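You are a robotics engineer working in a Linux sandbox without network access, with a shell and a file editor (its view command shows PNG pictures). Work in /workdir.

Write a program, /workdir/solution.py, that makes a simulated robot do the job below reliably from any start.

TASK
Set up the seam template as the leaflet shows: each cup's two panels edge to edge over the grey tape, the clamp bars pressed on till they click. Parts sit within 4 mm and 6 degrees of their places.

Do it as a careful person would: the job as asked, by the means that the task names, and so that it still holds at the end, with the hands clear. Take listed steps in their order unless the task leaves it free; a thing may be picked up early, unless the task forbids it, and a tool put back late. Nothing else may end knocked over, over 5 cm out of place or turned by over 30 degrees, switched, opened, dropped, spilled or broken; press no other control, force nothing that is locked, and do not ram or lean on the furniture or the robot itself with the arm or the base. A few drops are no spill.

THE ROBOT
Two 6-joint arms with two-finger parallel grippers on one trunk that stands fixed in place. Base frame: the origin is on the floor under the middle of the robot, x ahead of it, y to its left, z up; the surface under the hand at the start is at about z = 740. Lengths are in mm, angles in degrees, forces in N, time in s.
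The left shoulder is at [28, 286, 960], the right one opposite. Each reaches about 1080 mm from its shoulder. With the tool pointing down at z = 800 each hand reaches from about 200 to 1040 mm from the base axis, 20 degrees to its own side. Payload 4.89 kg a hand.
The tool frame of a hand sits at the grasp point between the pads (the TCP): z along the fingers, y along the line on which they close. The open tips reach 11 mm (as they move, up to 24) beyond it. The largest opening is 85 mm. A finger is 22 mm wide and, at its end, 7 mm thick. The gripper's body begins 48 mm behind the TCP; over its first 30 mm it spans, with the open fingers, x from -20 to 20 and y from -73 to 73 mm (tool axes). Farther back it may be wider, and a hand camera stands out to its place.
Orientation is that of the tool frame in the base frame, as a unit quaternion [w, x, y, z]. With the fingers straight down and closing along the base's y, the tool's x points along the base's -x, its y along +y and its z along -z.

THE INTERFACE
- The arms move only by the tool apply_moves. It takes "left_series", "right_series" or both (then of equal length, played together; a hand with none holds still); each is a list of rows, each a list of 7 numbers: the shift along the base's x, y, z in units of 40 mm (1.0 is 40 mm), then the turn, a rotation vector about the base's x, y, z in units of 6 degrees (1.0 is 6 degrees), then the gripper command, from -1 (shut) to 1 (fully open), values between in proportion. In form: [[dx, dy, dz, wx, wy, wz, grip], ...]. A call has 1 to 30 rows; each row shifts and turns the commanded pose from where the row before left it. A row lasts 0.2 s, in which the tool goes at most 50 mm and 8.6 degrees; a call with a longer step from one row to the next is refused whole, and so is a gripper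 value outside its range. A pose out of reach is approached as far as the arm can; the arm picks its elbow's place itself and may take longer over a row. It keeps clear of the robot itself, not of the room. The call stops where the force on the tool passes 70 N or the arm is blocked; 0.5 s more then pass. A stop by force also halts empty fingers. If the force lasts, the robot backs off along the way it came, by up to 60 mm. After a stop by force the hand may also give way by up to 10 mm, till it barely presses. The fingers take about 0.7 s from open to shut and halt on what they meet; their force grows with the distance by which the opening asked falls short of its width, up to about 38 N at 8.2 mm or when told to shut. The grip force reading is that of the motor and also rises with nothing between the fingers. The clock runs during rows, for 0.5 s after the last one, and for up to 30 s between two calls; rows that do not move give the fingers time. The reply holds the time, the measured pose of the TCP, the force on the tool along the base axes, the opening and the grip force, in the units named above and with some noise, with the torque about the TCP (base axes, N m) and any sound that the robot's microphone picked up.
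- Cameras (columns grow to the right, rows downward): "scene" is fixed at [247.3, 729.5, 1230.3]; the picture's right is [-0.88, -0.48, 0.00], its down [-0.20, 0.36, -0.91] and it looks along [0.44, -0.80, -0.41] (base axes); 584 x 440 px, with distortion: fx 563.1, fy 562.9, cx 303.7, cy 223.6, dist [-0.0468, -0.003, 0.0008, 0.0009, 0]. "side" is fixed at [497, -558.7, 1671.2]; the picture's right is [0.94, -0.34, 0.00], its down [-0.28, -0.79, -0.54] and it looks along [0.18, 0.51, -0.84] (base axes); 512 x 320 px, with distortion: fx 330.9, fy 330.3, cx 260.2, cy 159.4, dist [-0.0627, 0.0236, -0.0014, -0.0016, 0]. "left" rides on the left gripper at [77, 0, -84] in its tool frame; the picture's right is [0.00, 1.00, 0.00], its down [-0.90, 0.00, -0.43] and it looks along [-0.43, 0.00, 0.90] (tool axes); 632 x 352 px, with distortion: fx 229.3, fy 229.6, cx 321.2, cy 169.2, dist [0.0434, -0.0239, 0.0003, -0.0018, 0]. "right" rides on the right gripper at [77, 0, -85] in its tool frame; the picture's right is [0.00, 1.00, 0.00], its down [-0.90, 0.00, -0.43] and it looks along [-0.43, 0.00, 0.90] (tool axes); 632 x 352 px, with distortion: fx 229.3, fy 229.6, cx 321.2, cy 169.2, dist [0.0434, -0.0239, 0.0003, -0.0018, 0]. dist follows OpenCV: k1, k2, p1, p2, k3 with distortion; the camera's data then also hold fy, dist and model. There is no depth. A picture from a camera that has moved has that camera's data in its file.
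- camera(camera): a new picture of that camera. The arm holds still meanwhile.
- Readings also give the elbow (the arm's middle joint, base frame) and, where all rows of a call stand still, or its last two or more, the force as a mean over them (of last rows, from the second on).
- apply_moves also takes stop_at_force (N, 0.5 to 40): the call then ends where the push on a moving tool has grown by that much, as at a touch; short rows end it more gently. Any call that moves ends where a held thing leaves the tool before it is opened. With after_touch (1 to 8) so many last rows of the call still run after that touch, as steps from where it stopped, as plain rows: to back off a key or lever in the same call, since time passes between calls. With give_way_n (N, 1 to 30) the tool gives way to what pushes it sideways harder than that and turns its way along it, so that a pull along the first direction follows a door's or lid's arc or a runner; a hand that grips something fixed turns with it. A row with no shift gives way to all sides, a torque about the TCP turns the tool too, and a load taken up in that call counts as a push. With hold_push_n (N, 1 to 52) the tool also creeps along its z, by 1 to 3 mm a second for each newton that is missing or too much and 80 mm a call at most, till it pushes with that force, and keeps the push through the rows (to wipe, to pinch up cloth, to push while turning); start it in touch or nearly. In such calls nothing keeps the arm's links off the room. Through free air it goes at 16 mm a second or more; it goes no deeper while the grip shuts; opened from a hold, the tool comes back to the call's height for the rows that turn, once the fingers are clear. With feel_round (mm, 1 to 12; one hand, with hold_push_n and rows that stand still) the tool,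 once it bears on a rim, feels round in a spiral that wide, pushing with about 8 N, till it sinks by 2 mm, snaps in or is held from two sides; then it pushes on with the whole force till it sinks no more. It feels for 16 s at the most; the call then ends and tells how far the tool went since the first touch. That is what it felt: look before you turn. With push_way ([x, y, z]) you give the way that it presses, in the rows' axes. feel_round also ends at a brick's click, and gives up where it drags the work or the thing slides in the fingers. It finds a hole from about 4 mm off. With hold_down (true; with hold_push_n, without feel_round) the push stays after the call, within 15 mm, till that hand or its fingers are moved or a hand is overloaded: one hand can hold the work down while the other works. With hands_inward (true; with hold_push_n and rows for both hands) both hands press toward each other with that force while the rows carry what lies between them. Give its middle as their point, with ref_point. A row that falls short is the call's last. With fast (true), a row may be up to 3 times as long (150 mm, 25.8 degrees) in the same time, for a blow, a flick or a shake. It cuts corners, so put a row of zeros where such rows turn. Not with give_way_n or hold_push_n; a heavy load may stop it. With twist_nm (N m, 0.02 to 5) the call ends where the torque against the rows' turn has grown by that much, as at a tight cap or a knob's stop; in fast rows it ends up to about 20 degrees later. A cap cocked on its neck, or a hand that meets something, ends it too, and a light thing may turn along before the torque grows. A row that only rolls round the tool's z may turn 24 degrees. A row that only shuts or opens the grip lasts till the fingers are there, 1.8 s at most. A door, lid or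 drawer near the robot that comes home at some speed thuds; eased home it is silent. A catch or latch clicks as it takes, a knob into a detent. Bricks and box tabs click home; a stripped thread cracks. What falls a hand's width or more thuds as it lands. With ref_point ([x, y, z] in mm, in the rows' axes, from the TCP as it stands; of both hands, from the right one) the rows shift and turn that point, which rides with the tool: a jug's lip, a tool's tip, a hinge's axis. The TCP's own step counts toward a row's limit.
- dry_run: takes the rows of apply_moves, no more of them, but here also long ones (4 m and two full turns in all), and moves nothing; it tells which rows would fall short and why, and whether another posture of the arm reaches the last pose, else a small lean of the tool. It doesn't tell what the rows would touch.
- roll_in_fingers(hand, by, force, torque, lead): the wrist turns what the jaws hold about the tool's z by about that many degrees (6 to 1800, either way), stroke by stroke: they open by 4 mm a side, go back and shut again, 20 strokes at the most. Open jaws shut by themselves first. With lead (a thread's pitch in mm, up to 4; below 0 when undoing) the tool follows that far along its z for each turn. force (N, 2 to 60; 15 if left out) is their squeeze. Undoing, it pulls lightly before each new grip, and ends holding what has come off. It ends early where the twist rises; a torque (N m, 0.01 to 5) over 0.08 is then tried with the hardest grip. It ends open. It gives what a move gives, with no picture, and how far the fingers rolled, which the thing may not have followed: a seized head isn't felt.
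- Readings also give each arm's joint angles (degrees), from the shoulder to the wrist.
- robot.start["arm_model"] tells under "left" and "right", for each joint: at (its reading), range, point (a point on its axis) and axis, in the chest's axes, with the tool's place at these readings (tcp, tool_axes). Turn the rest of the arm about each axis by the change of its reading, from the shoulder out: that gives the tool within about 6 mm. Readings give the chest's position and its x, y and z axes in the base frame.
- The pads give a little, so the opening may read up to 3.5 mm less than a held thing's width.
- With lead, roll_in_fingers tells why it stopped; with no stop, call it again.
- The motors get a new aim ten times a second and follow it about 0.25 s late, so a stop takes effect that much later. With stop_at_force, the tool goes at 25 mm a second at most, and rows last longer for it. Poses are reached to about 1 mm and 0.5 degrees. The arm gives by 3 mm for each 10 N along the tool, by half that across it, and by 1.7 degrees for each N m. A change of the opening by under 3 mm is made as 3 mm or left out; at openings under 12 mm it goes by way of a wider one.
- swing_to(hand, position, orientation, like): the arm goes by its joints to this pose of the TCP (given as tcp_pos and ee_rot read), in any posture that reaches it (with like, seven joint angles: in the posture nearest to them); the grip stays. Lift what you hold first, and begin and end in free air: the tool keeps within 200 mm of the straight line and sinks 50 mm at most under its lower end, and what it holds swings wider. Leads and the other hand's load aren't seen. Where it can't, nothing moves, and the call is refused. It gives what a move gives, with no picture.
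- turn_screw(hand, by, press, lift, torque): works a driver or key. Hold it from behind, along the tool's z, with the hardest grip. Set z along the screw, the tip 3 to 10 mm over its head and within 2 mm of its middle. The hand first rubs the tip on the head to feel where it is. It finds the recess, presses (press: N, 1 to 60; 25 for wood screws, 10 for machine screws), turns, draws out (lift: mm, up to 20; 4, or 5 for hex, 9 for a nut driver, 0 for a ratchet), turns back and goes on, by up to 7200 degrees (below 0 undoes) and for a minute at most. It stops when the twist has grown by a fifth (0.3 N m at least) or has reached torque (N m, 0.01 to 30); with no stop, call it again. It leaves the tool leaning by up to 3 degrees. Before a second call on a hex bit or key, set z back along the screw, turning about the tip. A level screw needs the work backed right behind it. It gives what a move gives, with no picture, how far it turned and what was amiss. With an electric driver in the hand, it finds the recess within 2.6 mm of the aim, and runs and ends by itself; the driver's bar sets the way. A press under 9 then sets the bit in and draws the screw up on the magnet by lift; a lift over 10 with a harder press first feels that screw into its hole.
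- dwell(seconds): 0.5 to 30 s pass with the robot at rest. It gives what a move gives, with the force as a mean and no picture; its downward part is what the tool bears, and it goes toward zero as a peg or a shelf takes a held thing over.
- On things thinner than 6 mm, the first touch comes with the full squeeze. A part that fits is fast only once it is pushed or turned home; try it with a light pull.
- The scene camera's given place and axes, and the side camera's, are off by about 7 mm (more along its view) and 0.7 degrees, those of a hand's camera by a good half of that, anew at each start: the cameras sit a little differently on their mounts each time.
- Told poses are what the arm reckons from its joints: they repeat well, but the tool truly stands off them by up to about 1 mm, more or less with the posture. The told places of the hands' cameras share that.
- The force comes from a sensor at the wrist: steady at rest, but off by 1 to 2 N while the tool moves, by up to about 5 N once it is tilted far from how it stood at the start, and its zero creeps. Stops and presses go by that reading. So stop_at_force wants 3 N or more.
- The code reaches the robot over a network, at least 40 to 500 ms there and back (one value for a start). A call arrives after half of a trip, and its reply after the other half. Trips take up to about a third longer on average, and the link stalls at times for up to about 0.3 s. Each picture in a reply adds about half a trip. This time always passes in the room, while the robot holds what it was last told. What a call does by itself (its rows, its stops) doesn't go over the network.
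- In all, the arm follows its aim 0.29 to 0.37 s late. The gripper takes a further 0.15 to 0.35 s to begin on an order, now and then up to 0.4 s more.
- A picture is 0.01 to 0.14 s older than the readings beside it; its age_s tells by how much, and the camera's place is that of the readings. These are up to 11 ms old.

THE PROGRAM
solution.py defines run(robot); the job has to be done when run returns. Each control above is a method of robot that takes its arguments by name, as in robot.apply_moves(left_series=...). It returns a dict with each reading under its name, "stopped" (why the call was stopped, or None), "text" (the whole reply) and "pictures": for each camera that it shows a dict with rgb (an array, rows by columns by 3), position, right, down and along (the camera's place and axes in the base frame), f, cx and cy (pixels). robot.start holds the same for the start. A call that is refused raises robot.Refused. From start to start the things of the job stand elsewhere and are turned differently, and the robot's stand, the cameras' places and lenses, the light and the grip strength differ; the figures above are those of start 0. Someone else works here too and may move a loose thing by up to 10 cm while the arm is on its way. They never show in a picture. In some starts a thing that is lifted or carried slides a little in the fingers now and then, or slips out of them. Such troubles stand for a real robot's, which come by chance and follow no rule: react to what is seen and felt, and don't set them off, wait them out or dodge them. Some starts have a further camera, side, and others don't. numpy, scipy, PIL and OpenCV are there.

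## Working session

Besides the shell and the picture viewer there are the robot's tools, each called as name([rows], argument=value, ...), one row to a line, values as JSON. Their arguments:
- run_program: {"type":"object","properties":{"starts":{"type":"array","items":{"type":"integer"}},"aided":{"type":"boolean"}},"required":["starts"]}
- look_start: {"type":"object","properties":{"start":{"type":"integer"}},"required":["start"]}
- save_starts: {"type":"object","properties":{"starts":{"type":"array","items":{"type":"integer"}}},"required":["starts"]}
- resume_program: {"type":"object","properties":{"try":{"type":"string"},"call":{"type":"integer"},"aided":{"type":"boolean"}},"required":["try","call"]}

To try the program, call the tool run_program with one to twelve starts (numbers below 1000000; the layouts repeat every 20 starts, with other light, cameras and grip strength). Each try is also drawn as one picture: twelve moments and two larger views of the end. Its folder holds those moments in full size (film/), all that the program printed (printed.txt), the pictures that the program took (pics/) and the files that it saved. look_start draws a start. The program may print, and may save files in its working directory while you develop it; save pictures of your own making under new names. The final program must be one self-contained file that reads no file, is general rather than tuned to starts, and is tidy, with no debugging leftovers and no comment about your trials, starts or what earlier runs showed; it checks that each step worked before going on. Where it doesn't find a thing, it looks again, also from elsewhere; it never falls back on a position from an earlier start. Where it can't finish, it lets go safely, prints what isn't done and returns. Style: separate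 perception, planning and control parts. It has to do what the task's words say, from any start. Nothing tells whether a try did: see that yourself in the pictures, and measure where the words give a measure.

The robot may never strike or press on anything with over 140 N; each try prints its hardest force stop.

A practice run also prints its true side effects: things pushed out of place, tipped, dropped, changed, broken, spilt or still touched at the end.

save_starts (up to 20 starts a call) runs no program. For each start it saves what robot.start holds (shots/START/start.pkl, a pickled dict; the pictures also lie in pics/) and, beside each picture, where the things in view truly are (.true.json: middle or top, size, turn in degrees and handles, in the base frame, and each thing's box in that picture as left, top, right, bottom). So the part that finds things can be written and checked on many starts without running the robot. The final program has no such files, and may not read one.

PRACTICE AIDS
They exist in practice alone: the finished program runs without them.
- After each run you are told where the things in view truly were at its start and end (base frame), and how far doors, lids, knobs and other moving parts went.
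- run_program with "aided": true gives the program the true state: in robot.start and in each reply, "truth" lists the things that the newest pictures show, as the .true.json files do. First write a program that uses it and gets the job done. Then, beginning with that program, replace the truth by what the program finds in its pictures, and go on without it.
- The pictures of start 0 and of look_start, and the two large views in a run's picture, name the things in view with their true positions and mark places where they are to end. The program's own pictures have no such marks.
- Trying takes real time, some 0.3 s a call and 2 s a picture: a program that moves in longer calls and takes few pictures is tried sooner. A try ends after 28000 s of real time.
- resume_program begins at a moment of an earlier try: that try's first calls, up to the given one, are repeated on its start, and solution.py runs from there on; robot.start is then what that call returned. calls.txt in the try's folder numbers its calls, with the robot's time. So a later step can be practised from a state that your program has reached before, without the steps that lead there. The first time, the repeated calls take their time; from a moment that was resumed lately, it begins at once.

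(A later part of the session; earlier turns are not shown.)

View /workdir/tmp/b.png

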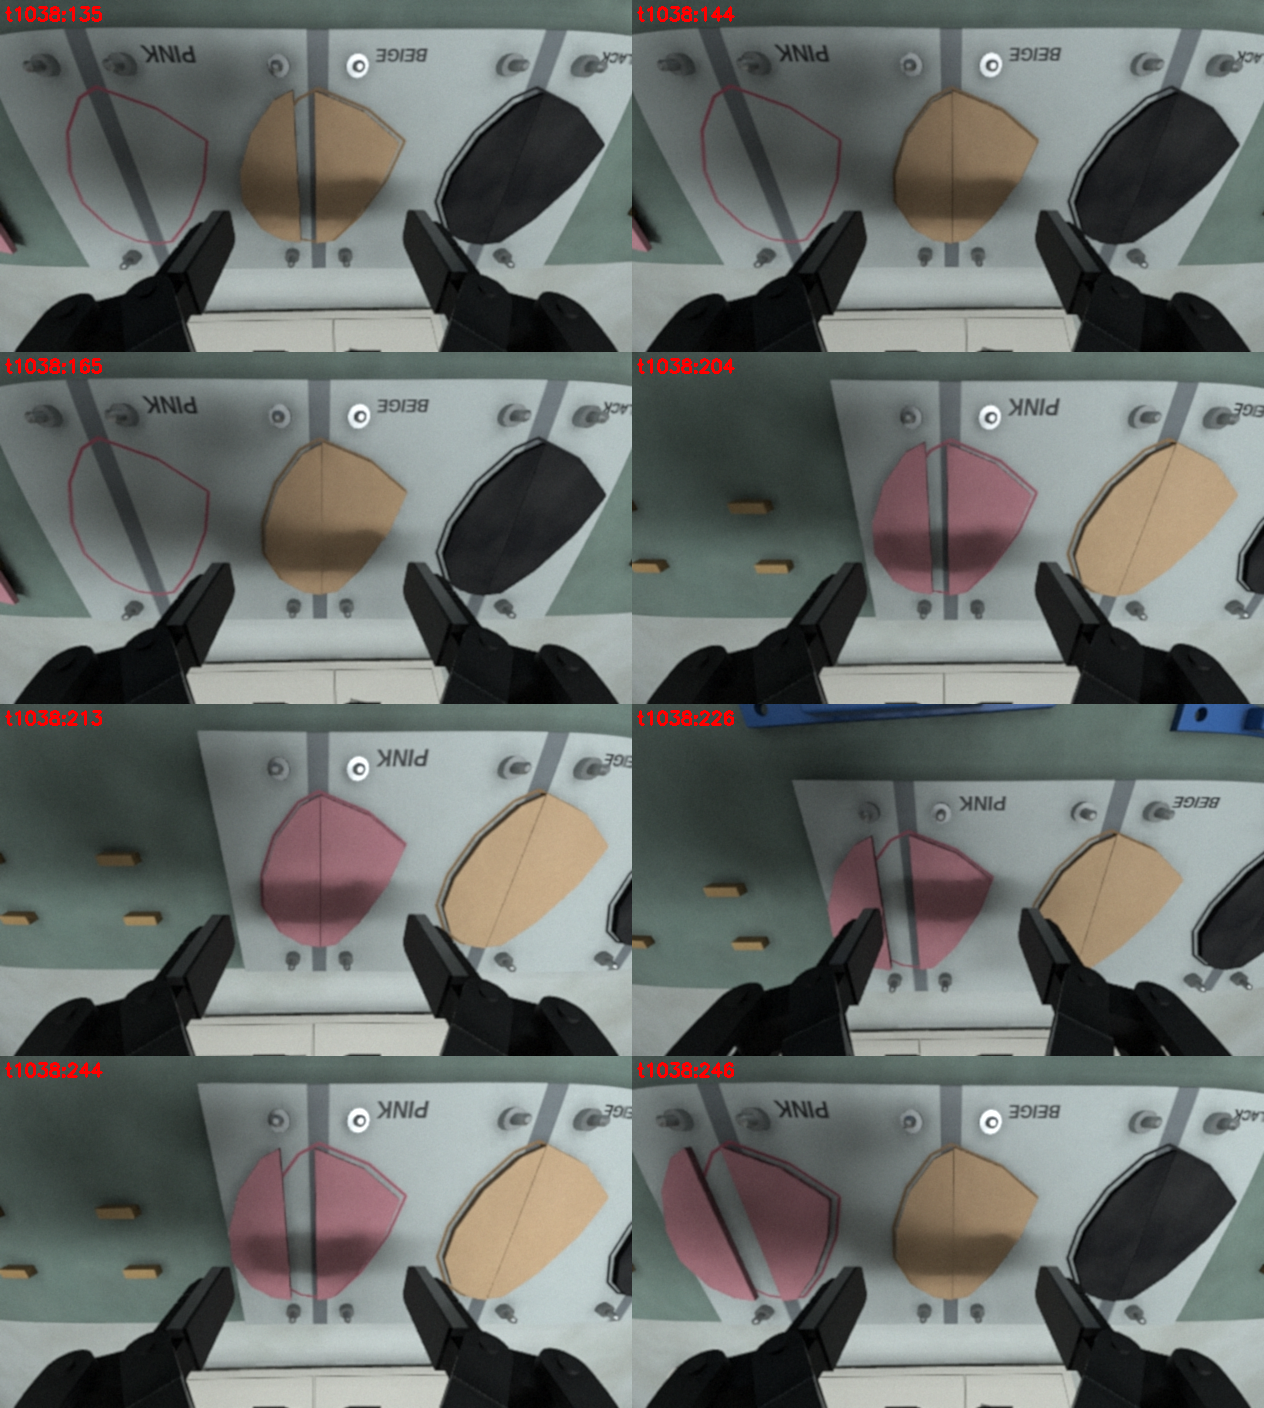

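View /workdir/tmp/a.png

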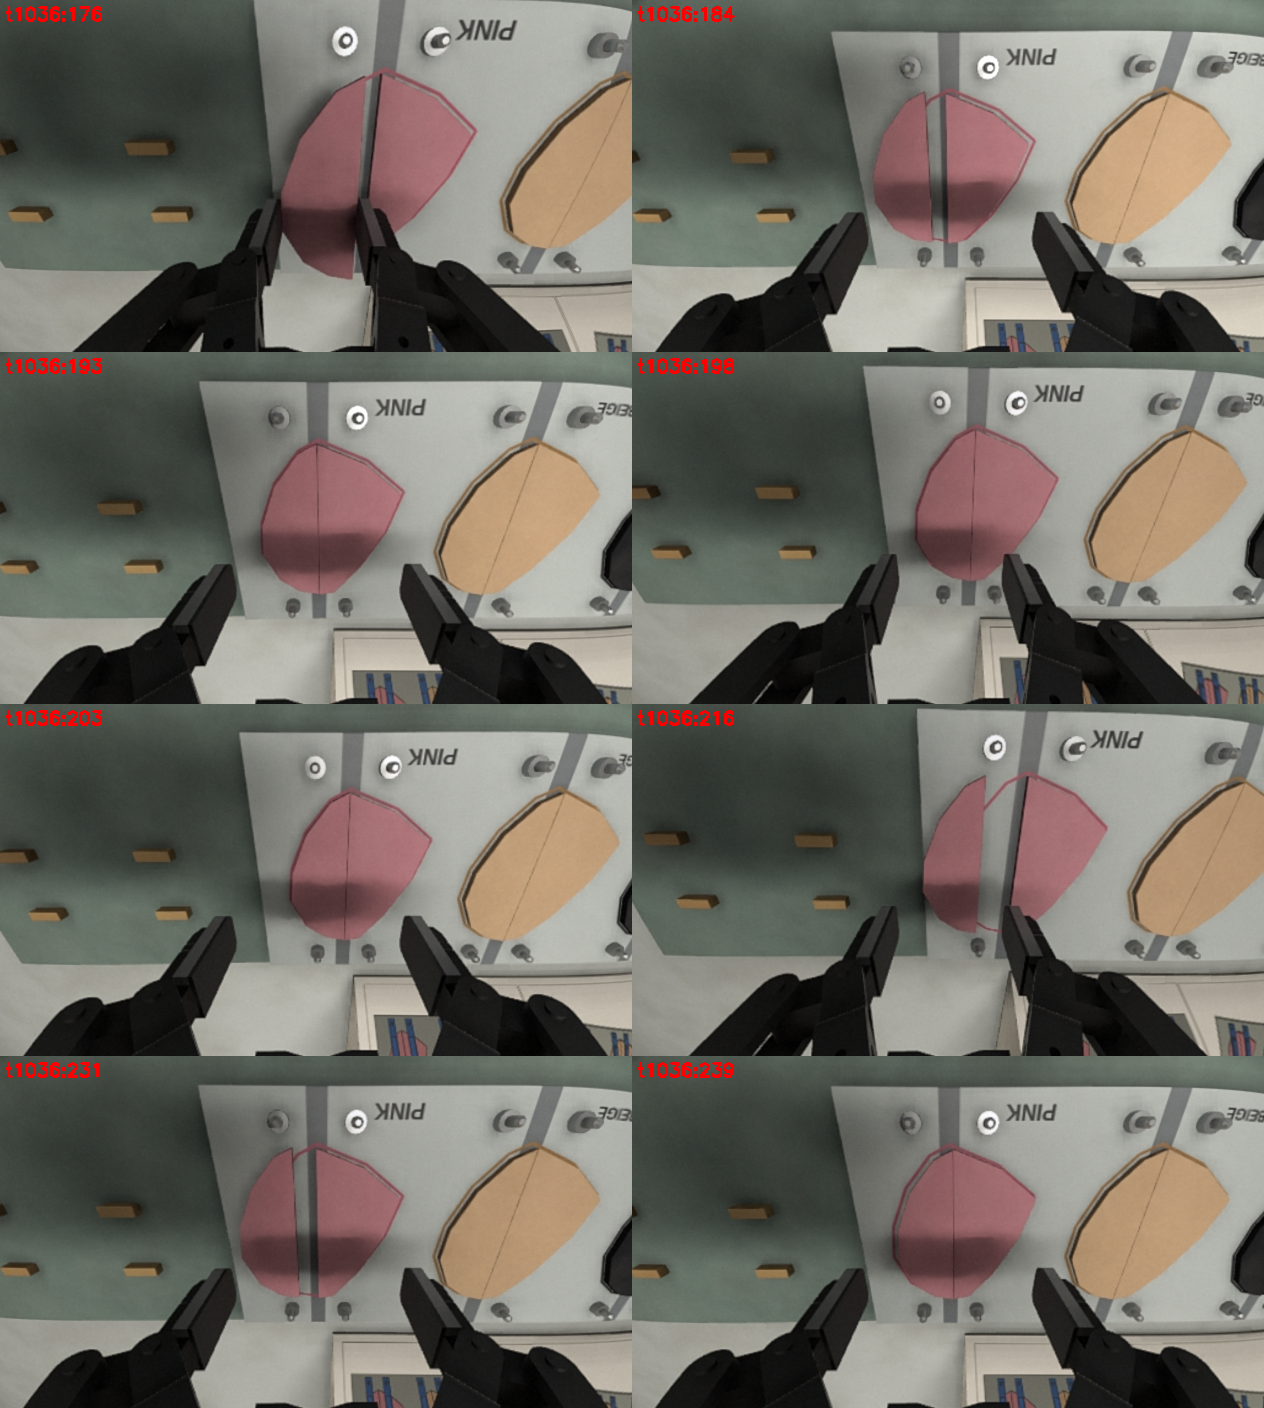

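```bash
cd /workdir && cp solution.py final_v2.py && rm -rf src_v6 && cp -r src src_v6 && cat src/z_debug.py off.py tr.sh build.sh
```

```text
# ---- debug ----
import pickle as _pk, time as _time, copy as _copy, traceback as _tb
_L=[]; _state={'n':0,'truth':None,'t':0,'job':None}
def _f(P): return 'None' if P is None else '[%.1f %.1f %.1f | %.1f t%.1f]'%(*P[:3,3],yaw_of(P),tilt_of(P))
class _R:
    def __init__(s,r): s.r=r; s.start=r.start; s.Refused=r.Refused
    def apply_moves(s,**k):
        o=s.r.apply_moves(**k); _state['n']+=1; _state['t']=o['t']; h='left' if 'left_series' in k else 'right'
        if o.get('truth'): _state['truth']=o['truth']
        print('  #%d %.0fs %s n%d g%s'%(_state['n'],o['t'],h[0],len(k[h+'_series']),k.get('stop_at_force','-')),o[h+'_tcp_pos'],'F',o[h+'_ft_force'],'gap',o[h+'_finger_gap'],o.get('heard',''),'TOUCH' if 'changed by as much' in (o['stopped'] or '') else (o['stopped'] or '')[:200],['FEEL '+l for l in o['text'].splitlines() if 'first touch' in l] if 'feel_round' in k else '')
        return o
    def camera(s,**k):
        o=s.r.camera(**k); _state['n']+=1
        if o.get('truth'): _state['truth']=o['truth']
        return o
def _err(p,pose=None):
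    pose=p.pose if pose is None else pose
    if not _state['truth'] or pose is None: return ''
    o=p.shape.prisms[0].outline; c=carry(pose,[*((o.min(0)+o.max(0))/2),9.5 if p.shape is BAR else 2.5])
    T=[t for t in _state['truth'] if t['name'].split()[0]==p.shape.name.split()[0]]
    if not T: return ''
    t=min(T,key=lambda t:norm(c-t['centre']))
    return 'err %s yaw %.1f tilt %s'%(np.round(c-t['centre'],1),(yaw_of(pose)-t['yaw']-90+90)%180-90,t['tilt'])
_view=Arm.view
def _v(self):
    if len(_L)>260: raise KeyError('picture cap')
    v=_view(self); v.n=_state['n']; j=_state['job']
    _L.append(dict(n=v.n,side=self.side,gap=v.gap,rise=self.rise,cam=_copy.deepcopy(vars(self.camera)),template=j.scene.template,truth=_state['truth'],hold=self.hold,
        parts=[(p.pose,p.held,p.clamped) for p in j.scene.parts]))
    print('  #%d picture %s'%(v.n,self.side)); return v
Arm.view=_v
_upd=Scene.update
def _u(self,view):
    t0=_time.process_time(); old=[None if p.pose is None else p.pose.copy() for p in self.parts]; _upd(self,view)
    print('    update %.1fs template'%(_time.process_time()-t0),_f(self.template))
    for i,(p,o) in enumerate(zip(self.parts,old)):
        if (o is None)!=(p.pose is None) or (o is not None and not is_near(o,p.pose,2,2)): print('      *',i,p,_f(o),'->',_f(p.pose),_err(p))
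Scene.update=_u
_loc=Scene.locate
def _l(self,views,part,guess):
    f=_loc(self,views,part,guess)
    if part.pose is not None: print('    locate',part,len(views),_f(f.pose),'on T',_f(inv(self.template)@f.pose),'sup %.2f/%d'%(f.support,f.count),_err(part,f.pose))
    return f
Scene.locate=_l
_lh=Scene.locate_held
def _h(self,view,part):
    P=_lh(self,view,part)
    print('    held',part,None if P is None else ('change %s %s'%(np.round((inv(part.pose)@P)[:3,3],1),np.round(turn_between(part.pose,P),1)),_err(part,P)))
    return P
Scene.locate_held=_h
_fm=fit_mount
def fit_mount(fits,h):
    r=_fm(fits,h); print('    mount',np.round(r[0][:3,3],1),np.round(turn_between(np.eye(4),r[0]),2),_f(r[1]),'err %.2f'%r[2],[(round(f.support,2),int(f.count)) for f in fits],np.round(fits[0].edges[0].view.camera.white)); return r
def _wrap(name):
    g=getattr(Job,name)
    def w(self,*a,**k):
        if name!='find' or a[0].pose is None: print('>',name,*[_f(x) if isinstance(x,np.ndarray) else getattr(x,'side',str(x)[:30]) for x in a[:2] if not isinstance(x,Plan)])
        return g(self,*a,**k)
    setattr(Job,name,w)
for _n in('fetch','set_down','recover','clamp','push_seam_shut','inspect','calibrate','clear_way','slide','examine','review','find','put_away'): _wrap(_n)
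TEST=[]
_th=Arm.thread
def _t(self,seated):
    o=TEST.pop(0) if TEST else (0,0); print('> thread',o,_f(seated)); return _th(self,frame(*o)@seated)
Arm.thread=_t
_dr=Job.slide
def _g(self,part,goal,means,spot):
    a=self.scene.on_template(part)
    try: _dr(self,part,goal,means,spot)
    finally: print('  DRAG',means,part,_f(a),'goal',_f(goal),'got',_f(None if part.pose is None else self.scene.on_template(part)))
Job.slide=_g
DROPS=7; _rng=[None]
_lu=Job.line_up
def _d(self,plan):
    arm=plan.arm
    if _rng[0] is None: _rng[0]=np.random.default_rng(int(self.robot.start['pictures']['left']['rgb'].sum())+SEED)
    if _state.get('drops',0)<DROPS and _rng[0].random()<(0.3 if arm.part.shape is BAR else 0.5) and norm((self.target(plan)-arm.pose)[:2,3])>30:
        _state['drops']=_state.get('drops',0)+1; u=_rng[0].random()
        a,b=numbers_of(arm.pose),numbers_of(arm.above(self.target(plan),clear_height(self.scene)))
        if HARD and arm.part.shape is BAR: u=0.55+0.45*u
        elif HARD:
            y0,y1=self.scene.on_template(arm.part)[1,3],plan.goal[1,3]; want=np.sign(y0)*(180+40*u)
            if abs(y0)>235 and 0<(want-y0)/(y1-y0)<1: u=(want-y0)/(y1-y0)
        self.go(arm,frame(*(a+u*(b-a)))@FINGERS_DOWN)
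        print('  DROP',arm.part,'share %.2f'%u,'at',_f(inv(self.scene.template)@arm.part.pose))
        o=arm.opening; arm.set_opening(arm.gap+12); arm.set_opening(o)
    return _lu(self,plan)
Job.line_up=_d; SEED=1; HARD=1
_init=Job.__init__
def _i(self,r): _init(self,r); _state['job']=self
Job.__init__=_i
_run=run
RESUME=None
def _resume(R):
    import base64; S=_pk.loads(base64.b64decode(RESUME)); r=R.r
    if S['pre']:
        a=S['pre']; o=r.apply_moves(**{a+'_series':[[0,0,0,0,0,0,2*22/85-1]]*3}); print('PRE',o.get('heard'))
    st=dict(r.dwell(seconds=0.5)); st.update(S['start']); st['pictures']={a:r.camera(camera=a)['pictures'][a] for a in('left','right')}; R.start=st
    _L.extend([dict(n=-1,side='left'),dict(n=-2,side='right')])
    def ready(self):
        for a in self.arms: vars(a.camera).update(S['cam'][a.side]); a.correct_heights(S['rise'][a.side]); a.opening=a.gap
        self.scene.template=S['template']; self.active=min(self.arms,key=lambda a:a.pose[2,3])
        for p,(P,h,c) in zip(self.scene.parts,S['parts']):
            p.pose,p.clamped=P,c
            if h: p.lose(); p.dropped=True
        self.recover()
    Job.get_ready=ready
def run(robot):
    import sys,io
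    buf=io.StringIO(); out=sys.stdout; sys.stdout=buf; t0=_time.time()
    R=_R(robot)
    try:
        if RESUME: _resume(R)
        _run(R)
    except Exception: _tb.print_exc(file=buf)
    finally:
        sc=_state['job'].scene
        if sc.template is not None:
            print('FINAL',[(c,np.round(offset_in_cup(sc,w),1).tolist(),np.round(offset_in_cup(sc,s),1).tolist()) for c,(w,s) in sc.pairs.items()])
        sys.stdout=out; open('trace.txt','w').write(buf.getvalue()); _pk.dump(_L,open('log.pkl','wb'))
        said=Counter(line[:100] for line in buf.getvalue().splitlines() if (not line.startswith((' ','>')) or 'File' in line) and not line.startswith('FINAL') and not (line.startswith('Trying') and 'left the fingers' in line))
        for line,n in said.items(): print(n,line)
        print('drops',_state.get('drops',0))
        print('calls',_state['n'],'pictures',len(_L),'robot s',_state['t'],'real s',round(_time.time()-t0),'cpu',round(_time.process_time()))
import importlib,json,pickle,glob,sys
from core import *
import core
np.set_printoptions(precision=2,suppress=True,linewidth=200)
def load(run):
    d=glob.glob(f'runs/{run:03d}_*')[0] if isinstance(run,int) else 'runs/'+run; out={}
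    fs=sorted((f[:-4] for f in glob.glob(d+'/pics/*.png') if '/000_' not in f),key=lambda f:int(f.split('/')[-1].split('_')[0]))
    for e,f in zip(pickle.load(open(d+'/log.pkl','rb')),fs):
        assert f.endswith(e['side']); e['base']=f
        if e['n']>0: out[e['n']]=e
    return out
def view(e,cam=None):
    p=json.load(open(e['base']+'.json')); p['rgb']=cv2.imread(e['base']+'.png')[:,:,::-1].copy()
    c=Camera.__new__(Camera); vars(c).update(cam or e['cam']); return View(p,c,e['gap'],e.get('rise',0))
def scene(e):
    s=Scene(); s.template=e['template']
    for p,(P,h,c) in zip(s.parts,e['parts']): p.pose,p.held,p.clamped=P,h,c
    return s
def ff(P): return 'None' if P is None else '[%.1f %.1f %.1f | %.1f t%.1f]'%(*P[:3,3],yaw_of(P),tilt_of(P))
def crop(v,part,pose,fit=None,Z=4,pad=10):
    im=cv2.resize((np.clip(v.rgb,0,1.2)**.7*220).astype(np.uint8)[:,:,::-1],None,fx=Z,fy=Z,interpolation=cv2.INTER_CUBIC)
    pts=silhouette(part.shape.prisms,carry(inv(pose),v.pose[:3,3]))[0]; px=v.project(carry(pose,pts))
    for q in px: cv2.circle(im,tuple(np.int32((q+.5)*Z)),1,(0,255,0),-1)
    if fit is not None:
        for q in fit.edges[0].pixels: cv2.circle(im,tuple(np.int32((q+.5)*Z)),2,(0,0,255),-1)
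    a=np.maximum(np.int32((px.min(0)-pad)*Z),0); b=np.int32((px.max(0)+pad)*Z)
    return im[a[1]:b[1],a[0]:b[0]]
def save(ims,name='tmp/a.png',nc=99):
    rows=[]
    for k in range(0,len(ims),nc):
        r=ims[k:k+nc]; H=max(i.shape[0] for i in r); rows.append(np.hstack([np.pad(i,((0,H-i.shape[0]),(0,4),(0,0))) for i in r]))
    W=max(r.shape[1] for r in rows); cv2.imwrite(name,np.vstack([np.pad(r,((0,4),(0,W-r.shape[1]),(0,0))) for r in rows]))
def tposes(e,shape):
    out=[]
    for t in e['truth']:
        if t['name'].split()[0]==shape.name.split()[0]:
            o=shape.prisms[0].outline; c=(o.min(0)+o.max(0))/2
            out.append(frame(*t['centre'][:2],t['foot_top_z'][0],t['yaw']+90)@frame(-c[0],-c[1]))
    return out
#!/bin/bash
# tr.sh run pattern before after
grep -v '^      \* .*err \[ *-\?[0-2]\.[0-9]* *-\?[0-2]\.[0-9]* .*yaw -\?0\.' runs/$1/trace.txt | grep -v '^    update' | grep -B$3 -A$4 -m${5:-9} -- "$2" | sed 's/clamp bar/bar/; s/ panel//; s/ F \[.*, \(-\?[0-9.]*\)\] gap/ Fz \1 gap/' | cut -c1-165
#!/bin/bash
cd /workdir
cat src/a_models.py src/b_perception.py src/c_planning.py src/d_control.py src/e_job.py > core.py
if [ "$1" = final ]; then cp core.py solution.py; else cat core.py src/z_debug.py > solution.py; fi
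python -c "import solution" && wc -l core.py
```

```bash
cd /workdir && sed -n 420,960p solution.py
```

```text
    best = np.where(peak, here * (1 - 0.6 * (offsets / reach) ** 2), -1).argmax(1)
    at = np.arange(len(best)), best
    curve = np.minimum(before[at] - 2 * here[at] + after[at], -1e-9)
    return offsets[best] + PROFILE_STEP * 0.5 * (before[at] - after[at]) / curve, peak[at]


def slope(values, sigma, order=1):
    return gaussian_filter1d(values, sigma / PROFILE_STEP, 1, order) / PROFILE_STEP ** order


def misfit(edges, pose, camera_pose=None):
    pixels = edges.view.project(carry(pose, edges.points), camera_pose)
    outward = ((pixels - edges.pixels) * edges.normals).sum(1)
    return outward - np.clip(outward, -edges.give, 0)


def solve(residuals, start, slack, scale):
    """Robust least squares on pixel residuals; each unknown is held near 0 within its slack."""
    x = np.array(start, float)
    spring = (0.5 / np.asarray(slack, float)) ** 2
    for _ in range(5):
        r = residuals(x)
        jacobian = np.column_stack([(residuals(x + d) - r) / 0.01 for d in 0.01 * np.eye(len(x))])
        weighted = jacobian / (1 + (r / scale) ** 2)[:, None] ** 2
        x -= np.linalg.solve(weighted.T @ jacobian + np.diag(spring), weighted.T @ r + spring * x)
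    return x


def fit_pose(find_edges, views, guess, slack, reaches, pivot=None):
    """Move a model from the guess until its edges lie on those in the views. The slack counts
    along the axes of the pivot, which is the guess itself unless given."""
    pivot = guess if pivot is None else pivot
    rest = inv(pivot) @ guess
    step, pose = np.zeros(6), guess
    for reach in reaches:
        found = [find_edges(view, pose, reach) for view in views]
        if sum(len(edges.points) for edges in found) < 12:
            return Fit(pose, 0.0, sum(edges.tried for edges in found), found)

        def residuals(x):
            return np.concatenate([misfit(edges, pivot @ small_move(x) @ rest) for edges in found])

        step = solve(residuals, step, slack, 0.6 * reach)
        pose = pivot @ small_move(step) @ rest
    tried = sum(edges.tried for edges in found)
    return Fit(pose, (np.abs(residuals(step)) < 1.0).sum() / tried, tried, found)


def best_match(image, draw, yaws):
    """Correlate the image with draw(yaw) for each yaw; give the best score, cell and yaw."""
    results = []
    for yaw in yaws:
        score = cv2.filter2D(image, -1, draw(yaw), borderType=cv2.BORDER_CONSTANT)
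        results.append((score.max(), np.unravel_index(score.argmax(), score.shape), yaw))
    return max(results, key=lambda result: result[0])


def draw_outline(canvas, outline, yaw, cell, value):
    """Fill an outline, turned by yaw about the canvas's middle."""
    turned = carry(frame(yaw=yaw), np.c_[outline, np.zeros(len(outline))])[:, :2]
    corners = np.int32(np.round((turned / cell + len(canvas) // 2) * 16))
    return cv2.fillConvexPoly(canvas, corners, value, shift=4)


# ---- The template ---------------------------------------------------------------------


@lru_cache(maxsize=None)
def template_marks():
    """Points on the print and the border: places, tangents (bright side on the right), lines."""
    marks = []
    for cup in CUPS.values():
        outline = PRINTED_CUP.outline + (0, cup)
        marks += [(a, b, True) for a, b in zip(outline, np.roll(outline, -1, 0))]
        marks += [((88, cup + TAPE_HALF_WIDTH), (-88, cup + TAPE_HALF_WIDTH), False),
                  ((-88, cup - TAPE_HALF_WIDTH), (88, cup - TAPE_HALF_WIDTH), False)]
    marks += [((-90, -195), (-90, 195), False), ((-90, 195), (90, 195), False),
              ((90, -195), (-90, -195), False)]
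    points, tangents, is_line = [], [], []
    for start, end, line in marks:
        row = along_line((*start, 0), (*end, 0), 3.0, 2.0)
        run = np.subtract((*end, 0), (*start, 0))
        if line or run[0] == 0:
            row = row[np.abs(row[:, 1:2] - list(CUPS.values())).min(1) > TAPE_HALF_WIDTH + 2]
        points.append(row)
        tangents += [run / norm(run)] * len(row)
        is_line += [line] * len(row)
    return np.vstack(points), np.array(tangents), np.array(is_line)


def fit_template(views, guess, solids, slack, reaches=(6, 3, 1.5)):
    """Fit the template to the views, leaving out what the solids cover."""
    marks, tangents, is_line = template_marks()

    def find_edges(view, pose, reach):
        places = carry(pose, marks)
        free = view.shows(places)
        free[free] = np.isinf(view.entry(solids, places[free], 3.0))
        if not free.any():
            return Edges(view, marks[free], np.zeros((0, 2)), np.zeros((0, 2)), 0)
        bright_side = np.cross(tangents[free], (0, 0, 1))
        pixels, normals = picture_normals(view, pose, marks[free], tangents[free], bright_side)
        values, offsets = profiles(view, view.rgb[..., 1:].mean(2), pixels, normals, reach)
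        response = np.where(is_line[free, None], slope(values, 1.0, 2), slope(values, 0.7))
        shift, found = nearest_peaks(response / values.max(1)[:, None], True, offsets, reach, 0.02)
        pixels = pixels + normals * shift[:, None]
        return Edges(view, marks[free][found], pixels[found], normals[found], free.sum())

    return fit_pose(find_edges, views, guess, slack, reaches)


def search_template(view, height, solids=(), yaws=range(0, 180, 3)):
    """Look all over a view for the template: a bright plate with three tapes. Give the best fit."""
    cell = 3.0
    places, rgb, shown = view.plan(height, cell, 480)
    light = np.log(np.maximum(rgb[..., 1:].mean(2), 0.05))
    weight = np.float32(shown)

    def band(image, sigma):
        return (cv2.GaussianBlur(image * weight, (0, 0), sigma)
                / (cv2.GaussianBlur(weight, (0, 0), sigma) + 1e-3))

    contrast = np.clip(band(light, 0.6) - band(light, 5), -0.15, 0.15) * weight

    def draw(yaw):
        canvas = np.zeros((161, 161), np.float32)
        draw_outline(canvas, PLATE.outline, yaw, cell, 1.0)
        for cup in CUPS.values():
            draw_outline(canvas, rectangle(-90, 90, cup - 5, cup + 5), yaw, cell, -0.5)
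        return canvas - cv2.GaussianBlur(canvas, (0, 0), 5)

    _, at, yaw = best_match(contrast, draw, yaws)
    fits = [fit_template([view], frame(*places[at], yaw + turn), solids, ANYHOW, (8, 5, 3, 1.5))
            for turn in (0, 180)]
    return max(fits, key=lambda fit: fit.support)


def refind_template(view, guess, solids, slack):
    """Fit the template at the guess, else near it, else wherever the view shows it."""
    for x, y in sorted(product((0, -9, 9), repeat=2), key=norm):
        fit = fit_template([view], guess @ frame(x, y), solids, slack, (8, 5, 3, 1.5))
        if fit.count < FEWEST_MARKS:
            return None
        if fit.support >= GOOD_FIT:
            return fit
    fit = search_template(view, guess[2, 3], solids)
    fit = fit_template([view], levelled(fit.pose, guess[2, 3]), solids, slack)
    return fit if fit.support >= GOOD_FIT and fit.count >= 2 * FEWEST_MARKS else None


def plate_colour(fits):
    """The colour, as the camera gives it, of the bare plate in these fits of the template."""
    x, y = np.meshgrid(np.arange(-60, 61, 10), np.arange(-185, 186, 10))
    colours = []
    for fit in fits:
        view = fit.edges[0].view
        places = carry(fit.pose, np.c_[x.ravel(), y.ravel(), np.zeros(x.size)])
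        colours.append(view.sample(view.picture["rgb"], view.project(places[view.shows(places)])))
    colours = np.vstack(colours).astype(float)
    brightness = colours.mean(1)
    plain = brightness >= np.percentile(brightness, 25)
    tinted = plain & (colours.max(1) <= max(250, np.percentile(colours[plain].max(1), 10)))
    return np.median((colours / brightness[:, None])[tinted], 0) * np.median(brightness[plain])


def is_bare(fit, spot):
    """Whether the view of this fit shows nothing but the template round a spot on it."""
    view = fit.edges[0].view
    places = carry(fit.pose @ spot, list(product(range(-16, 17, 2), range(-12, 13, 2), [0])))
    colours = view.sample(view.picture["rgb"], view.project(places)) / view.camera.white
    return all(colour_mask(colours, colour).mean() < 0.15 for colour in EDGE_RULES)


def fit_mount(fits, height):
    """From fits of the template in several views: the camera's correction, the template's pose
    and the median misfit. The template's height is known; that settles the camera's."""
    guess = levelled(fits[0].pose, height)
    found = [fit.edges[0] for fit in fits]

    def residuals(x):
        pose = guess @ small_move([x[6], x[7], 0, 0, 0, x[8]])
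        return np.concatenate([misfit(edges, pose, edges.view.told @ small_move(x))
                               for edges in found])

    x = np.zeros(9)
    for scale in (20, 5, 1.5):
        x = solve(residuals, x, (4, 4, 4, 0.4, 0.4, 0.4, 50, 50, 10), scale)
    pose = guess @ small_move([x[6], x[7], 0, 0, 0, x[8]])
    return small_move(x), pose, np.percentile(np.abs(residuals(x)), 85)


# ---- Panels and bars ------------------------------------------------------------------

# For each colour: a mix of red, green and blue that falls at a part's edge, the least that it
# is inside the edge, the most that it is outside, whether the sides look like the top, and by
# how many pixels blur makes the part look larger.
EdgeRule = namedtuple("EdgeRule", "mix inside outside with_sides swell")
EDGE_RULES = {"black": EdgeRule((-1 / 3, -1 / 3, -1 / 3), -0.28, 0.0, True, -0.25),
              "beige": EdgeRule((1, 0, -1), 0.14, 1.0, False, 0.15),
              "pink": EdgeRule((1, -1, 0), 0.13, 1.0, False, 0.15),
              "blue": EdgeRule((-0.5, -0.5, 1), 0.06, 0.07, True, 0.15)}


def colour_mask(rgb, colour):
    """Which of these white-balanced colours are the named one."""
    red, green, blue = np.moveaxis(np.maximum(rgb, 0) + 0.02, -1, 0)
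    if colour == "blue":
        return (blue > 1.45 * red) & (blue > 1.2 * green) & (blue > red + 0.1)
    if colour == "pink":
        return (red > 0.3) & (red > 1.22 * green) & (blue > 0.94 * green)
    if colour == "beige":
        return (red > 0.3) & (red > 1.06 * green) & (blue < 0.9 * green)
    return (green < 0.32) & (2 * green < red + blue + 0.012) & (np.abs(blue - red) < 0.07)


def face_shares(view, scene, part, pose):
    """The share of the part's top that the view shows, and the share of that with its colour."""
    prism = part.shape.prisms[-1]
    middle = prism.corners.mean(0)
    places = carry(pose, np.vstack([middle + k * (prism.points - middle) for k in (0.3, 0.65)]))
    seen = view.shows(places) & (view.entry(scene.solids(part), places, 0.0) > 1)
    if not seen.any():
        return 0.0, 0.0
    colours = view.sample(cv2.blur(view.rgb, (3, 3)), view.project(places[seen]))
    return seen.mean(), colour_mask(colours, part.colour).mean()


@lru_cache(maxsize=None)
def top_face(prism):
    """The prism's top, with the strip of its shaded sides that blends with it in a picture."""
    return Prism(prism.outline, prism.top - 2.0, prism.top)


def silhouette(prisms, eye):
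    """The edge points that plainly bound these prisms as seen from the eye: places, tangents
    and outward directions."""
    rims = []
    for prism in prisms:
        rim = prism.rim(eye)
        outer = np.ones(len(rim[0]), bool)
        for other in prisms:
            if other is not prism:
                outer &= np.isinf(other.entry(eye, rim[0], 3.0))
        rims.append([column[outer] for column in rim])
    return [np.vstack(column) for column in zip(*rims)]


def give_of_edges(view, scene, part, pixels):
    """A panel blends with the printed outline of its colour, and a black one with a dark gap
    beside the plate, so that an edge that shows in such a band may truly lie as far in as the
    band reaches. Give that distance in pixels, else 0."""
    if part.shape is BAR:
        return np.zeros(len(pixels))
    places = view.ground(pixels, scene.template[2, 3])
    scale = view.picture["f"] / norm(places - view.eye, axis=1)
    places = carry(inv(scene.template), places)
    bands = [(PRINTED_CUP.plan_distance(places - (0, CUPS[part.colour], 0)), PRINT_HALF_WIDTH)]
    if part.colour == "black":
        bands.append((DARK_GAP / 2 - PLATE.plan_distance(places), DARK_GAP / 2))
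    give = np.zeros(len(pixels))
    for beyond, half_width in bands:
        beyond, half_band = beyond * scale, half_width * scale + 1.3
        give = np.where(np.abs(beyond) < half_band, beyond + half_band, give)
    return give


def fit_part(views, scene, part, guess, slack, reaches=(6, 3, 1.5), pivot=None):
    """Fit a part's outline, leaving out where other parts hide it or look like it."""
    rule = EDGE_RULES[part.colour]
    prisms = part.shape.prisms if rule.with_sides else [top_face(part.shape.prisms[0])]
    solids, alike = scene.solids(part), scene.solids(part, part.colour)
    margin = 0.0 if part.shape is BAR else 2.0
    images = {view: view.rgb @ np.float32(rule.mix) for view in views}

    def find_edges(view, pose, reach):
        points, tangents, outward = silhouette(prisms, carry(inv(pose), view.eye))
        places = carry(pose, points)
        free = view.shows(places) & (view.entry(solids, places, margin) > 0.995)
        free &= np.isinf(view.entry(alike, places, 2.0))
        if not free.any():
            return Edges(view, points[free], np.zeros((0, 2)), np.zeros((0, 2)), 0)
        pixels, normals = picture_normals(view, pose, points[free], tangents[free], outward[free])
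        values, offsets = profiles(view, images[view], pixels, normals, reach)
        level = slope(values, 0.7, 0)
        deep, inner, outer = (np.roll(level, round(by / PROFILE_STEP), 1) for by in (4, 2.5, -2.5))
        likely = (np.minimum(deep, inner) > rule.inside) & (outer < rule.outside)
        shift, found = nearest_peaks(-slope(values, 0.7), likely, offsets, reach, 0.015)
        pixels = pixels + normals * np.where(found, shift - rule.swell, 0.7)[:, None]
        give = give_of_edges(view, scene, part, pixels)
        return Edges(view, points[free][found], pixels[found], normals[found],
                     (found | (give == 0)).sum(), give[found])

    fit = fit_pose(find_edges, views, guess, slack, reaches, pivot)
    coloured = face_shares(views[0], scene, part, fit.pose)[1]
    shaded = 0.3 if part.held else 0.0
    if fit.count < FEWEST_EDGES or coloured < 0.6 - shaded:
        return fit._replace(support=0.0)
    return fit


def search_part(view, scene, part):
    """Guesses of the part's pose from a view, the likeliest first, leaving out the known parts."""
    cell, height = 2.0, scene.template[2, 3] + (BOARD.top if part.shape is BAR else PLATE.top)
    places, rgb, shown = view.plan(height + 5, cell, min(1.6 * (view.eye[2] - height), 420))
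    marked = colour_mask(rgb, part.colour) & shown
    shown[marked] = np.isinf(view.entry(scene.solids(part), places[marked], 3.0))
    evidence = np.float32(np.where(marked, 1, -1) * shown)
    prism = part.shape.prisms[0]
    size = 2 * int(np.abs(prism.outline).max() / cell + 8) + 1

    @lru_cache(maxsize=None)
    def draw(yaw):
        inside = draw_outline(np.zeros((size, size), np.float32), prism.outline, yaw, cell, 1.0)
        ring = cv2.dilate(inside, np.ones((11, 11))) - cv2.dilate(inside, np.ones((3, 3)))
        return 0.5 * (inside / inside.sum() - ring / ring.sum())

    yaws = range(0, 180, 4) if part.shape is BAR else range(0, 360, 5)
    for _ in range(3):
        if (evidence > 0).sum() * cell ** 2 < 0.4 * cv2.contourArea(np.float32(prism.outline)):
            return
        score, at, yaw = best_match(evidence, draw, yaws)
        if score < 0.45:
            return
        guess = frame(*places[at][:2], height, yaw)
        yield guess
        evidence[prism.plan_distance(carry(inv(guess), places)) < 3] = 0


# ---- The scene ------------------------------------------------------------------------


class Scene:
    """What is known of the template and the loose parts, brought up to date by each view."""

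    def __init__(self):
        self.template = None
        self.pairs = {colour: (Part(WIDE, colour), Part(SLIM, colour)) for colour in CUPS}
        self.bars = [Part(BAR, "blue") for _ in SEATS]
        self.parts = [panel for pair in self.pairs.values() for panel in pair] + self.bars

    def others(self, part=None):
        return [other for other in self.parts if other.pose is not None and other is not part]

    def solids(self, but=None, colour=None):
        """The solids of the known parts but one, of any colour or of the given one."""
        return [solid for part in self.others(but) if colour in (None, part.colour)
                for solid in part.solids()]

    def neighbours(self, part):
        """The loose parts that lie within a finger's room of this one."""
        return [other for other in self.others(part) if not other.clamped
                and clearance(part.solids()[0], other.solids()[0]) < 25]

    def doubt(self):
        """Something may have moved the loose parts a little: they all need a new close look."""
        for part in self.parts:
            part.checked = False

    def on_template(self, part):
        """The part's pose in the template's frame."""
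        return inv(self.template) @ part.pose

    def is_over(self, prism, place, margin=0.0):
        return prism.plan_distance(carry(inv(self.template), place)) <= margin

    def surface_under(self, place):
        """The height of the plate, the board or the table there, in the template's frame."""
        tops = [prism.top for prism in (PLATE, BOARD) if self.is_over(prism, place)]
        return max(tops, default=BOARD.bottom)

    def room_for(self, solids, part):
        """How much room the solids have beside what stands higher than their undersides, and
        the part that leaves them the least (None for the template). The given part doesn't
        count."""
        things = [(other, solid) for other in self.others(part) for solid in other.solids()]
        things += [(None, (prism, self.template @ place)) for prism, place in FIXTURES]
        boxes = np.array([box_round(thing) for _, thing in things])
        rooms = [Room(20.0, None)]
        for solid in solids:
            low, high = box_round(solid)
            nearby = ((boxes[:, 1] > low - (20, 20, -1.5)) & (boxes[:, 0] < high + 20)).all(1)
            rooms += [Room(clearance(solid, thing), owner)
                      for owner, thing in compress(things, nearby)]
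        return min(rooms, key=lambda room: room.size)

    def lies_free(self, part, pose):
        """Whether the part, resting at this pose, has one flat surface under it and no more."""
        corners = part.corners(pose)
        height = corners[:, 2].min() - self.template[2, 3]
        return (all(abs(self.surface_under(corner) - height) < 1 for corner in corners)
                and self.room_for(part.solids(pose), part).size > -2)

    def update(self, view):
        """Parts that went astray are looked for first, as they may hide others."""
        self.track_template(view)
        self.search_missing(view, [part for part in self.parts if part.last_pose is not None])
        doubtful = [part for part in self.others() if not self.track(view, part)]
        for part in doubtful:
            part.lose()
        self.search_missing(view, [part for part in self.parts
                                   if part in doubtful or part.last_pose is None])
        for part in doubtful:
            if part.pose is None and face_shares(view, self, part, part.last_pose)[1] > 0.7:
                part.pose = part.last_pose

    def track_template(self, view):
        """Refit the template; what lies on it goes along."""
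        fit = refind_template(view, self.template, self.solids(), ON_A_LEVEL)
        if fit is None:
            return
        pose = levelled(fit.pose, self.template[2, 3])
        for part in self.others():
            if not part.held and self.is_over(PLATE, part.middle()):
                part.pose = pose @ self.on_template(part)
        self.template = pose

    def track(self, view, part):
        """False if the view speaks against the part's place. Its colour tells that; a panel on
        the template is also followed by its edges where enough of them show from close by."""
        if part.held or part.clamped:
            return True
        seen, coloured = face_shares(view, self, part, part.pose)
        if seen < 0.65:
            return True
        sight = view.eye - part.middle()
        close = norm(sight) < 210 and sight[2] > norm(sight[:2])
        if part.shape is BAR or not (close and self.is_over(PLATE, part.middle())):
            return coloured > 0.45
        fit = fit_part([view], self, part, part.pose, ON_A_LEVEL)
        if fit.count < FEWEST_EDGES and coloured > 0.95:
            return True
        if fit.support < GOOD_FIT:
            fit = self.locate([view], part, part.pose)
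        if fit.support >= GOOD_FIT and not is_near(fit.pose, part.pose, 3.0, 3.0):
            part.pose, part.checked = fit.pose, False
        return fit.support >= GOOD_FIT

    def bears_out(self, view, bar):
        """Whether the view shows the bar where it is taken to be, with neither end standing up."""
        level, free = (fit_part([view], self, bar, bar.pose, slack)
                       for slack in (ON_A_LEVEL, ANYHOW))
        ends = carry(inv(bar.pose) @ free.pose, [(-PIN_ALONG, 0, 0), (PIN_ALONG, 0, 0)])
        return (level.support >= 0.5 and ends[:, 2].max() < ALLOWED_SHIFT
                and is_near(level.pose, bar.pose, ALLOWED_SHIFT, ALLOWED_TURN))

    def search(self, view, part):
        """Look all over the view for the part. While its mate is missing too, one panel of a pair
        could be taken for the other, so the fit then has to be sure."""
        lone = all(mate.pose is None for mate in self.pairs.get(part.colour, ()))
        least = SURE_FIT if lone and part.shape is not BAR else GOOD_FIT
        for guess in search_part(view, self, part):
            fit = self.locate([view], part, guess)
            middle = part.middle(fit.pose)
            if (fit.support >= least and view.shows(part.corners(fit.pose)).mean() >= 0.7
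                    and norm(middle - view.eye) < SIGHT and self.is_over(BOARD, middle, STRAY)):
                part.pose, part.checked = fit.pose, False
                return True
        return False

    def search_missing(self, view, parts):
        fruitless = set()
        for part in sorted(parts, key=lambda part: part.shape is not BAR):
            kind = part.shape.name, part.colour
            if part.pose is None and kind not in fruitless and not self.search(view, part):
                fruitless.add(kind)

    def levels_for(self, part, pose):
        """The heights at which the part may rest about there, the likeliest first. Beside the
        plate, the panels are kept on risers as high as the plate."""
        place = part.middle(pose)
        if not self.is_over(BOARD, place):
            levels = BOARD.bottom, BOARD.top
        elif self.is_over(PLATE, place):
            levels = PLATE.top, PIN_SHOULDER
        else:
            levels = (BOARD.top, PLATE.top) if part.shape is BAR else (PLATE.top, BOARD.top)
        return self.template[2, 3] + np.array(levels)

    def locate(self, views, part, guess):
        """Fit a part: resting on the likeliest surface, unless it fits much better otherwise. A
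        bar's shaded sides can make it seem rolled, so one that lies free is taken to rest."""
        best, starts, reaches = None, [guess], (9, 6, 4, 2.5, 1.5)
        levels = self.levels_for(part, guess)
        rests = [(level, 0, np.eye(4)) for level in levels]
        if part.shape is BAR:
            rests += [(levels[0], turn, ON_ITS_SIDE) for turn in (0, 180)]
        for level, turn, attitude in rests:
            start = part.resting(level, yaw_of(guess) + turn, attitude, views[0].eye,
                                 part.middle(guess))
            fit = fit_part(views, self, part, start, ON_A_LEVEL, reaches, levelled(start, level))
            starts.append(fit.pose)
            if best is None or fit.support > best.support + 0.06:
                best = fit
            if best.support > 0.94:
                break
        if best.support >= SURE_FIT:
            return best
        fits = [fit_part(views, self, part, start, ANYHOW, reaches) for start in starts]
        free = max((fit for fit in fits if part.corners(fit.pose)[:, 2].min() > levels.min() - 11
                    and part.middle(fit.pose)[2] > levels.min() - 2),
                   key=lambda fit: fit.support, default=best)
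        if (is_near(free.pose, best.pose, 2.5, 3.0)
                or part.shape is BAR and best.support > 0.6 and self.lies_free(part, best.pose)):
            return best._replace(support=max(best.support, free.support))
        return free if free.support > best.support + 0.1 else best

    def locate_held(self, view, part):
        """Fit a part in the fingers, where it may have slid or swung; None if it isn't there."""
        pivot = view.tool @ frame(z=tip_reach(view.gap) - 3)
        best = fit_part([view], self, part, part.pose, AS_GRIPPED, (4, 2.5, 1.5), pivot)
        for slide, swing in sorted(product((0, -8, 8), (0, -9, 9, -18, 18)), key=norm):
            if best.support >= SURE_FIT:
                break
            guess = pivot @ frame(x=slide, pitch=swing) @ inv(pivot) @ part.pose
            fit = fit_part([view], self, part, guess, SLID_IN_GRIP, (8, 5, 3, 1.5), pivot)
            if fit.support > best.support + 0.08:
                best = fit
        return best.pose if best.support >= GOOD_FIT else None
# ======================================================================================
# Planning
# ======================================================================================

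# A grip is the tool's pose in the part's frame. Goals are poses in the template's frame.
Plan = namedtuple("Plan", "cost arm grip entry goal")

# A clearing takes a part to a goal by some means: "carry", or "push" or "drag" with the shut
# fingers, which then start at the tool's pose beside or on the part.
Clearing = namedtuple("Clearing", "part goal means tool")

# How the fingers come down round a part: by how much they are opened beyond its width, how far
# they stand off its middle, and how far short of the grip's depth they may be stopped.
Entry = namedtuple("Entry", "margin aside short")
ENTRIES = [Entry(margin, aside, short) for short in (0.0, 1.8, 3.2)
           for margin, aside in ((16, 0), (10, 0), (6, 0), (10, 3.5), (10, -3.5))]

TOOL_LENGTH = 242.0
WRIST_REACH = (250.0, 905.0)
WRIST_TURN, WRIST_TILT = 120.0, 30.0
RELEASE_MARGIN = 5.0
PUSH_RUN_UP = 4.0
```

```bash
cd /workdir && sed -i 's/^DROPS=7;/DROPS=0;/' src/z_debug.py && ./build.sh && sed -n 1205,1268p core.py
```

```text
1915 core.py
            helpful.append((room.size, option))
    return max(helpful, key=lambda rated: rated[0], default=(None, None))[1]


# ---- Judging the work -----------------------------------------------------------------


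def offset_in_cup(scene, panel):
    """How a panel lies on its cup: along the seam, across it, turned; inf if not flat on it."""
    if panel.pose is not None:
        pose = frame(y=-CUPS[panel.colour]) @ scene.on_template(panel)
        if abs(pose[2, 3]) < 2.5 and tilt_of(pose) < 2.5:
            return np.r_[(panel.middle(pose) - panel.middle(np.eye(4)))[:2], yaw_of(pose)]
    return np.full(3, np.inf)


def lies_within(scene, panel, along, across, turn):
    """Whether a panel lies within these bounds, allowing for its drift in the push to come."""
    x, y, yaw = offset_in_cup(scene, panel)
    return (across[0] <= y <= across[1] and abs(yaw) <= turn
            and abs(x - DRIFT * y / STAND_OFF) <= along)


def misplacement(scene, colour):
    """How far a cup's pair is from lying edge to edge in its place, as a share of what is
    allowed."""
    wide, slim = scene.pairs[colour]
    offsets = np.array([offset_in_cup(scene, wide), offset_in_cup(scene, slim)])
    if np.isinf(offsets).any():
        return np.inf
    gap = (inv(slim.pose) @ wide.pose)[1, 3]
    return max(norm(offsets[:, :2], axis=1).max() / ALLOWED_SHIFT,
               np.abs(offsets[:, 2]).max() / ALLOWED_TURN, gap / ALLOWED_SEAM, -gap / ALLOWED_SHIFT)


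def loose_on_cup(scene, colour):
    """The panels of this colour that lie about their cup with no bar on them."""
    cup = scene.template @ frame(y=CUPS[colour])
    return [panel for panel in scene.pairs[colour] if panel.pose is not None and not panel.clamped
            and norm(panel.pose[:2, 3] - cup[:2, 3]) < 40]


def is_settled(scene, colour):
    """Whether a close look has shown this cup's pair lying well."""
    good = 1 if scene.pairs[colour][0].clamped else AIM
    return (misplacement(scene, colour) <= good
            and all(panel.checked for panel in loose_on_cup(scene, colour)))


def is_astray(scene, bar):
    """Whether a loose bar lies over the plate, or may have fallen onto it."""
    if bar.pose is None:
        return bar.dropped
    places = carry(bar.pose, BAR.prisms[0].points)
    return not bar.clamped and scene.is_over(PLATE, places, -10.0).any()


def bar_on(scene, seat):
    """The bar that is clamped on this seat, or None."""
    return next((bar for bar in scene.bars
                 if bar.clamped and norm(scene.on_template(bar)[:3, 3] - seat[:3, 3]) < 10), None)


# ======================================================================================
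```

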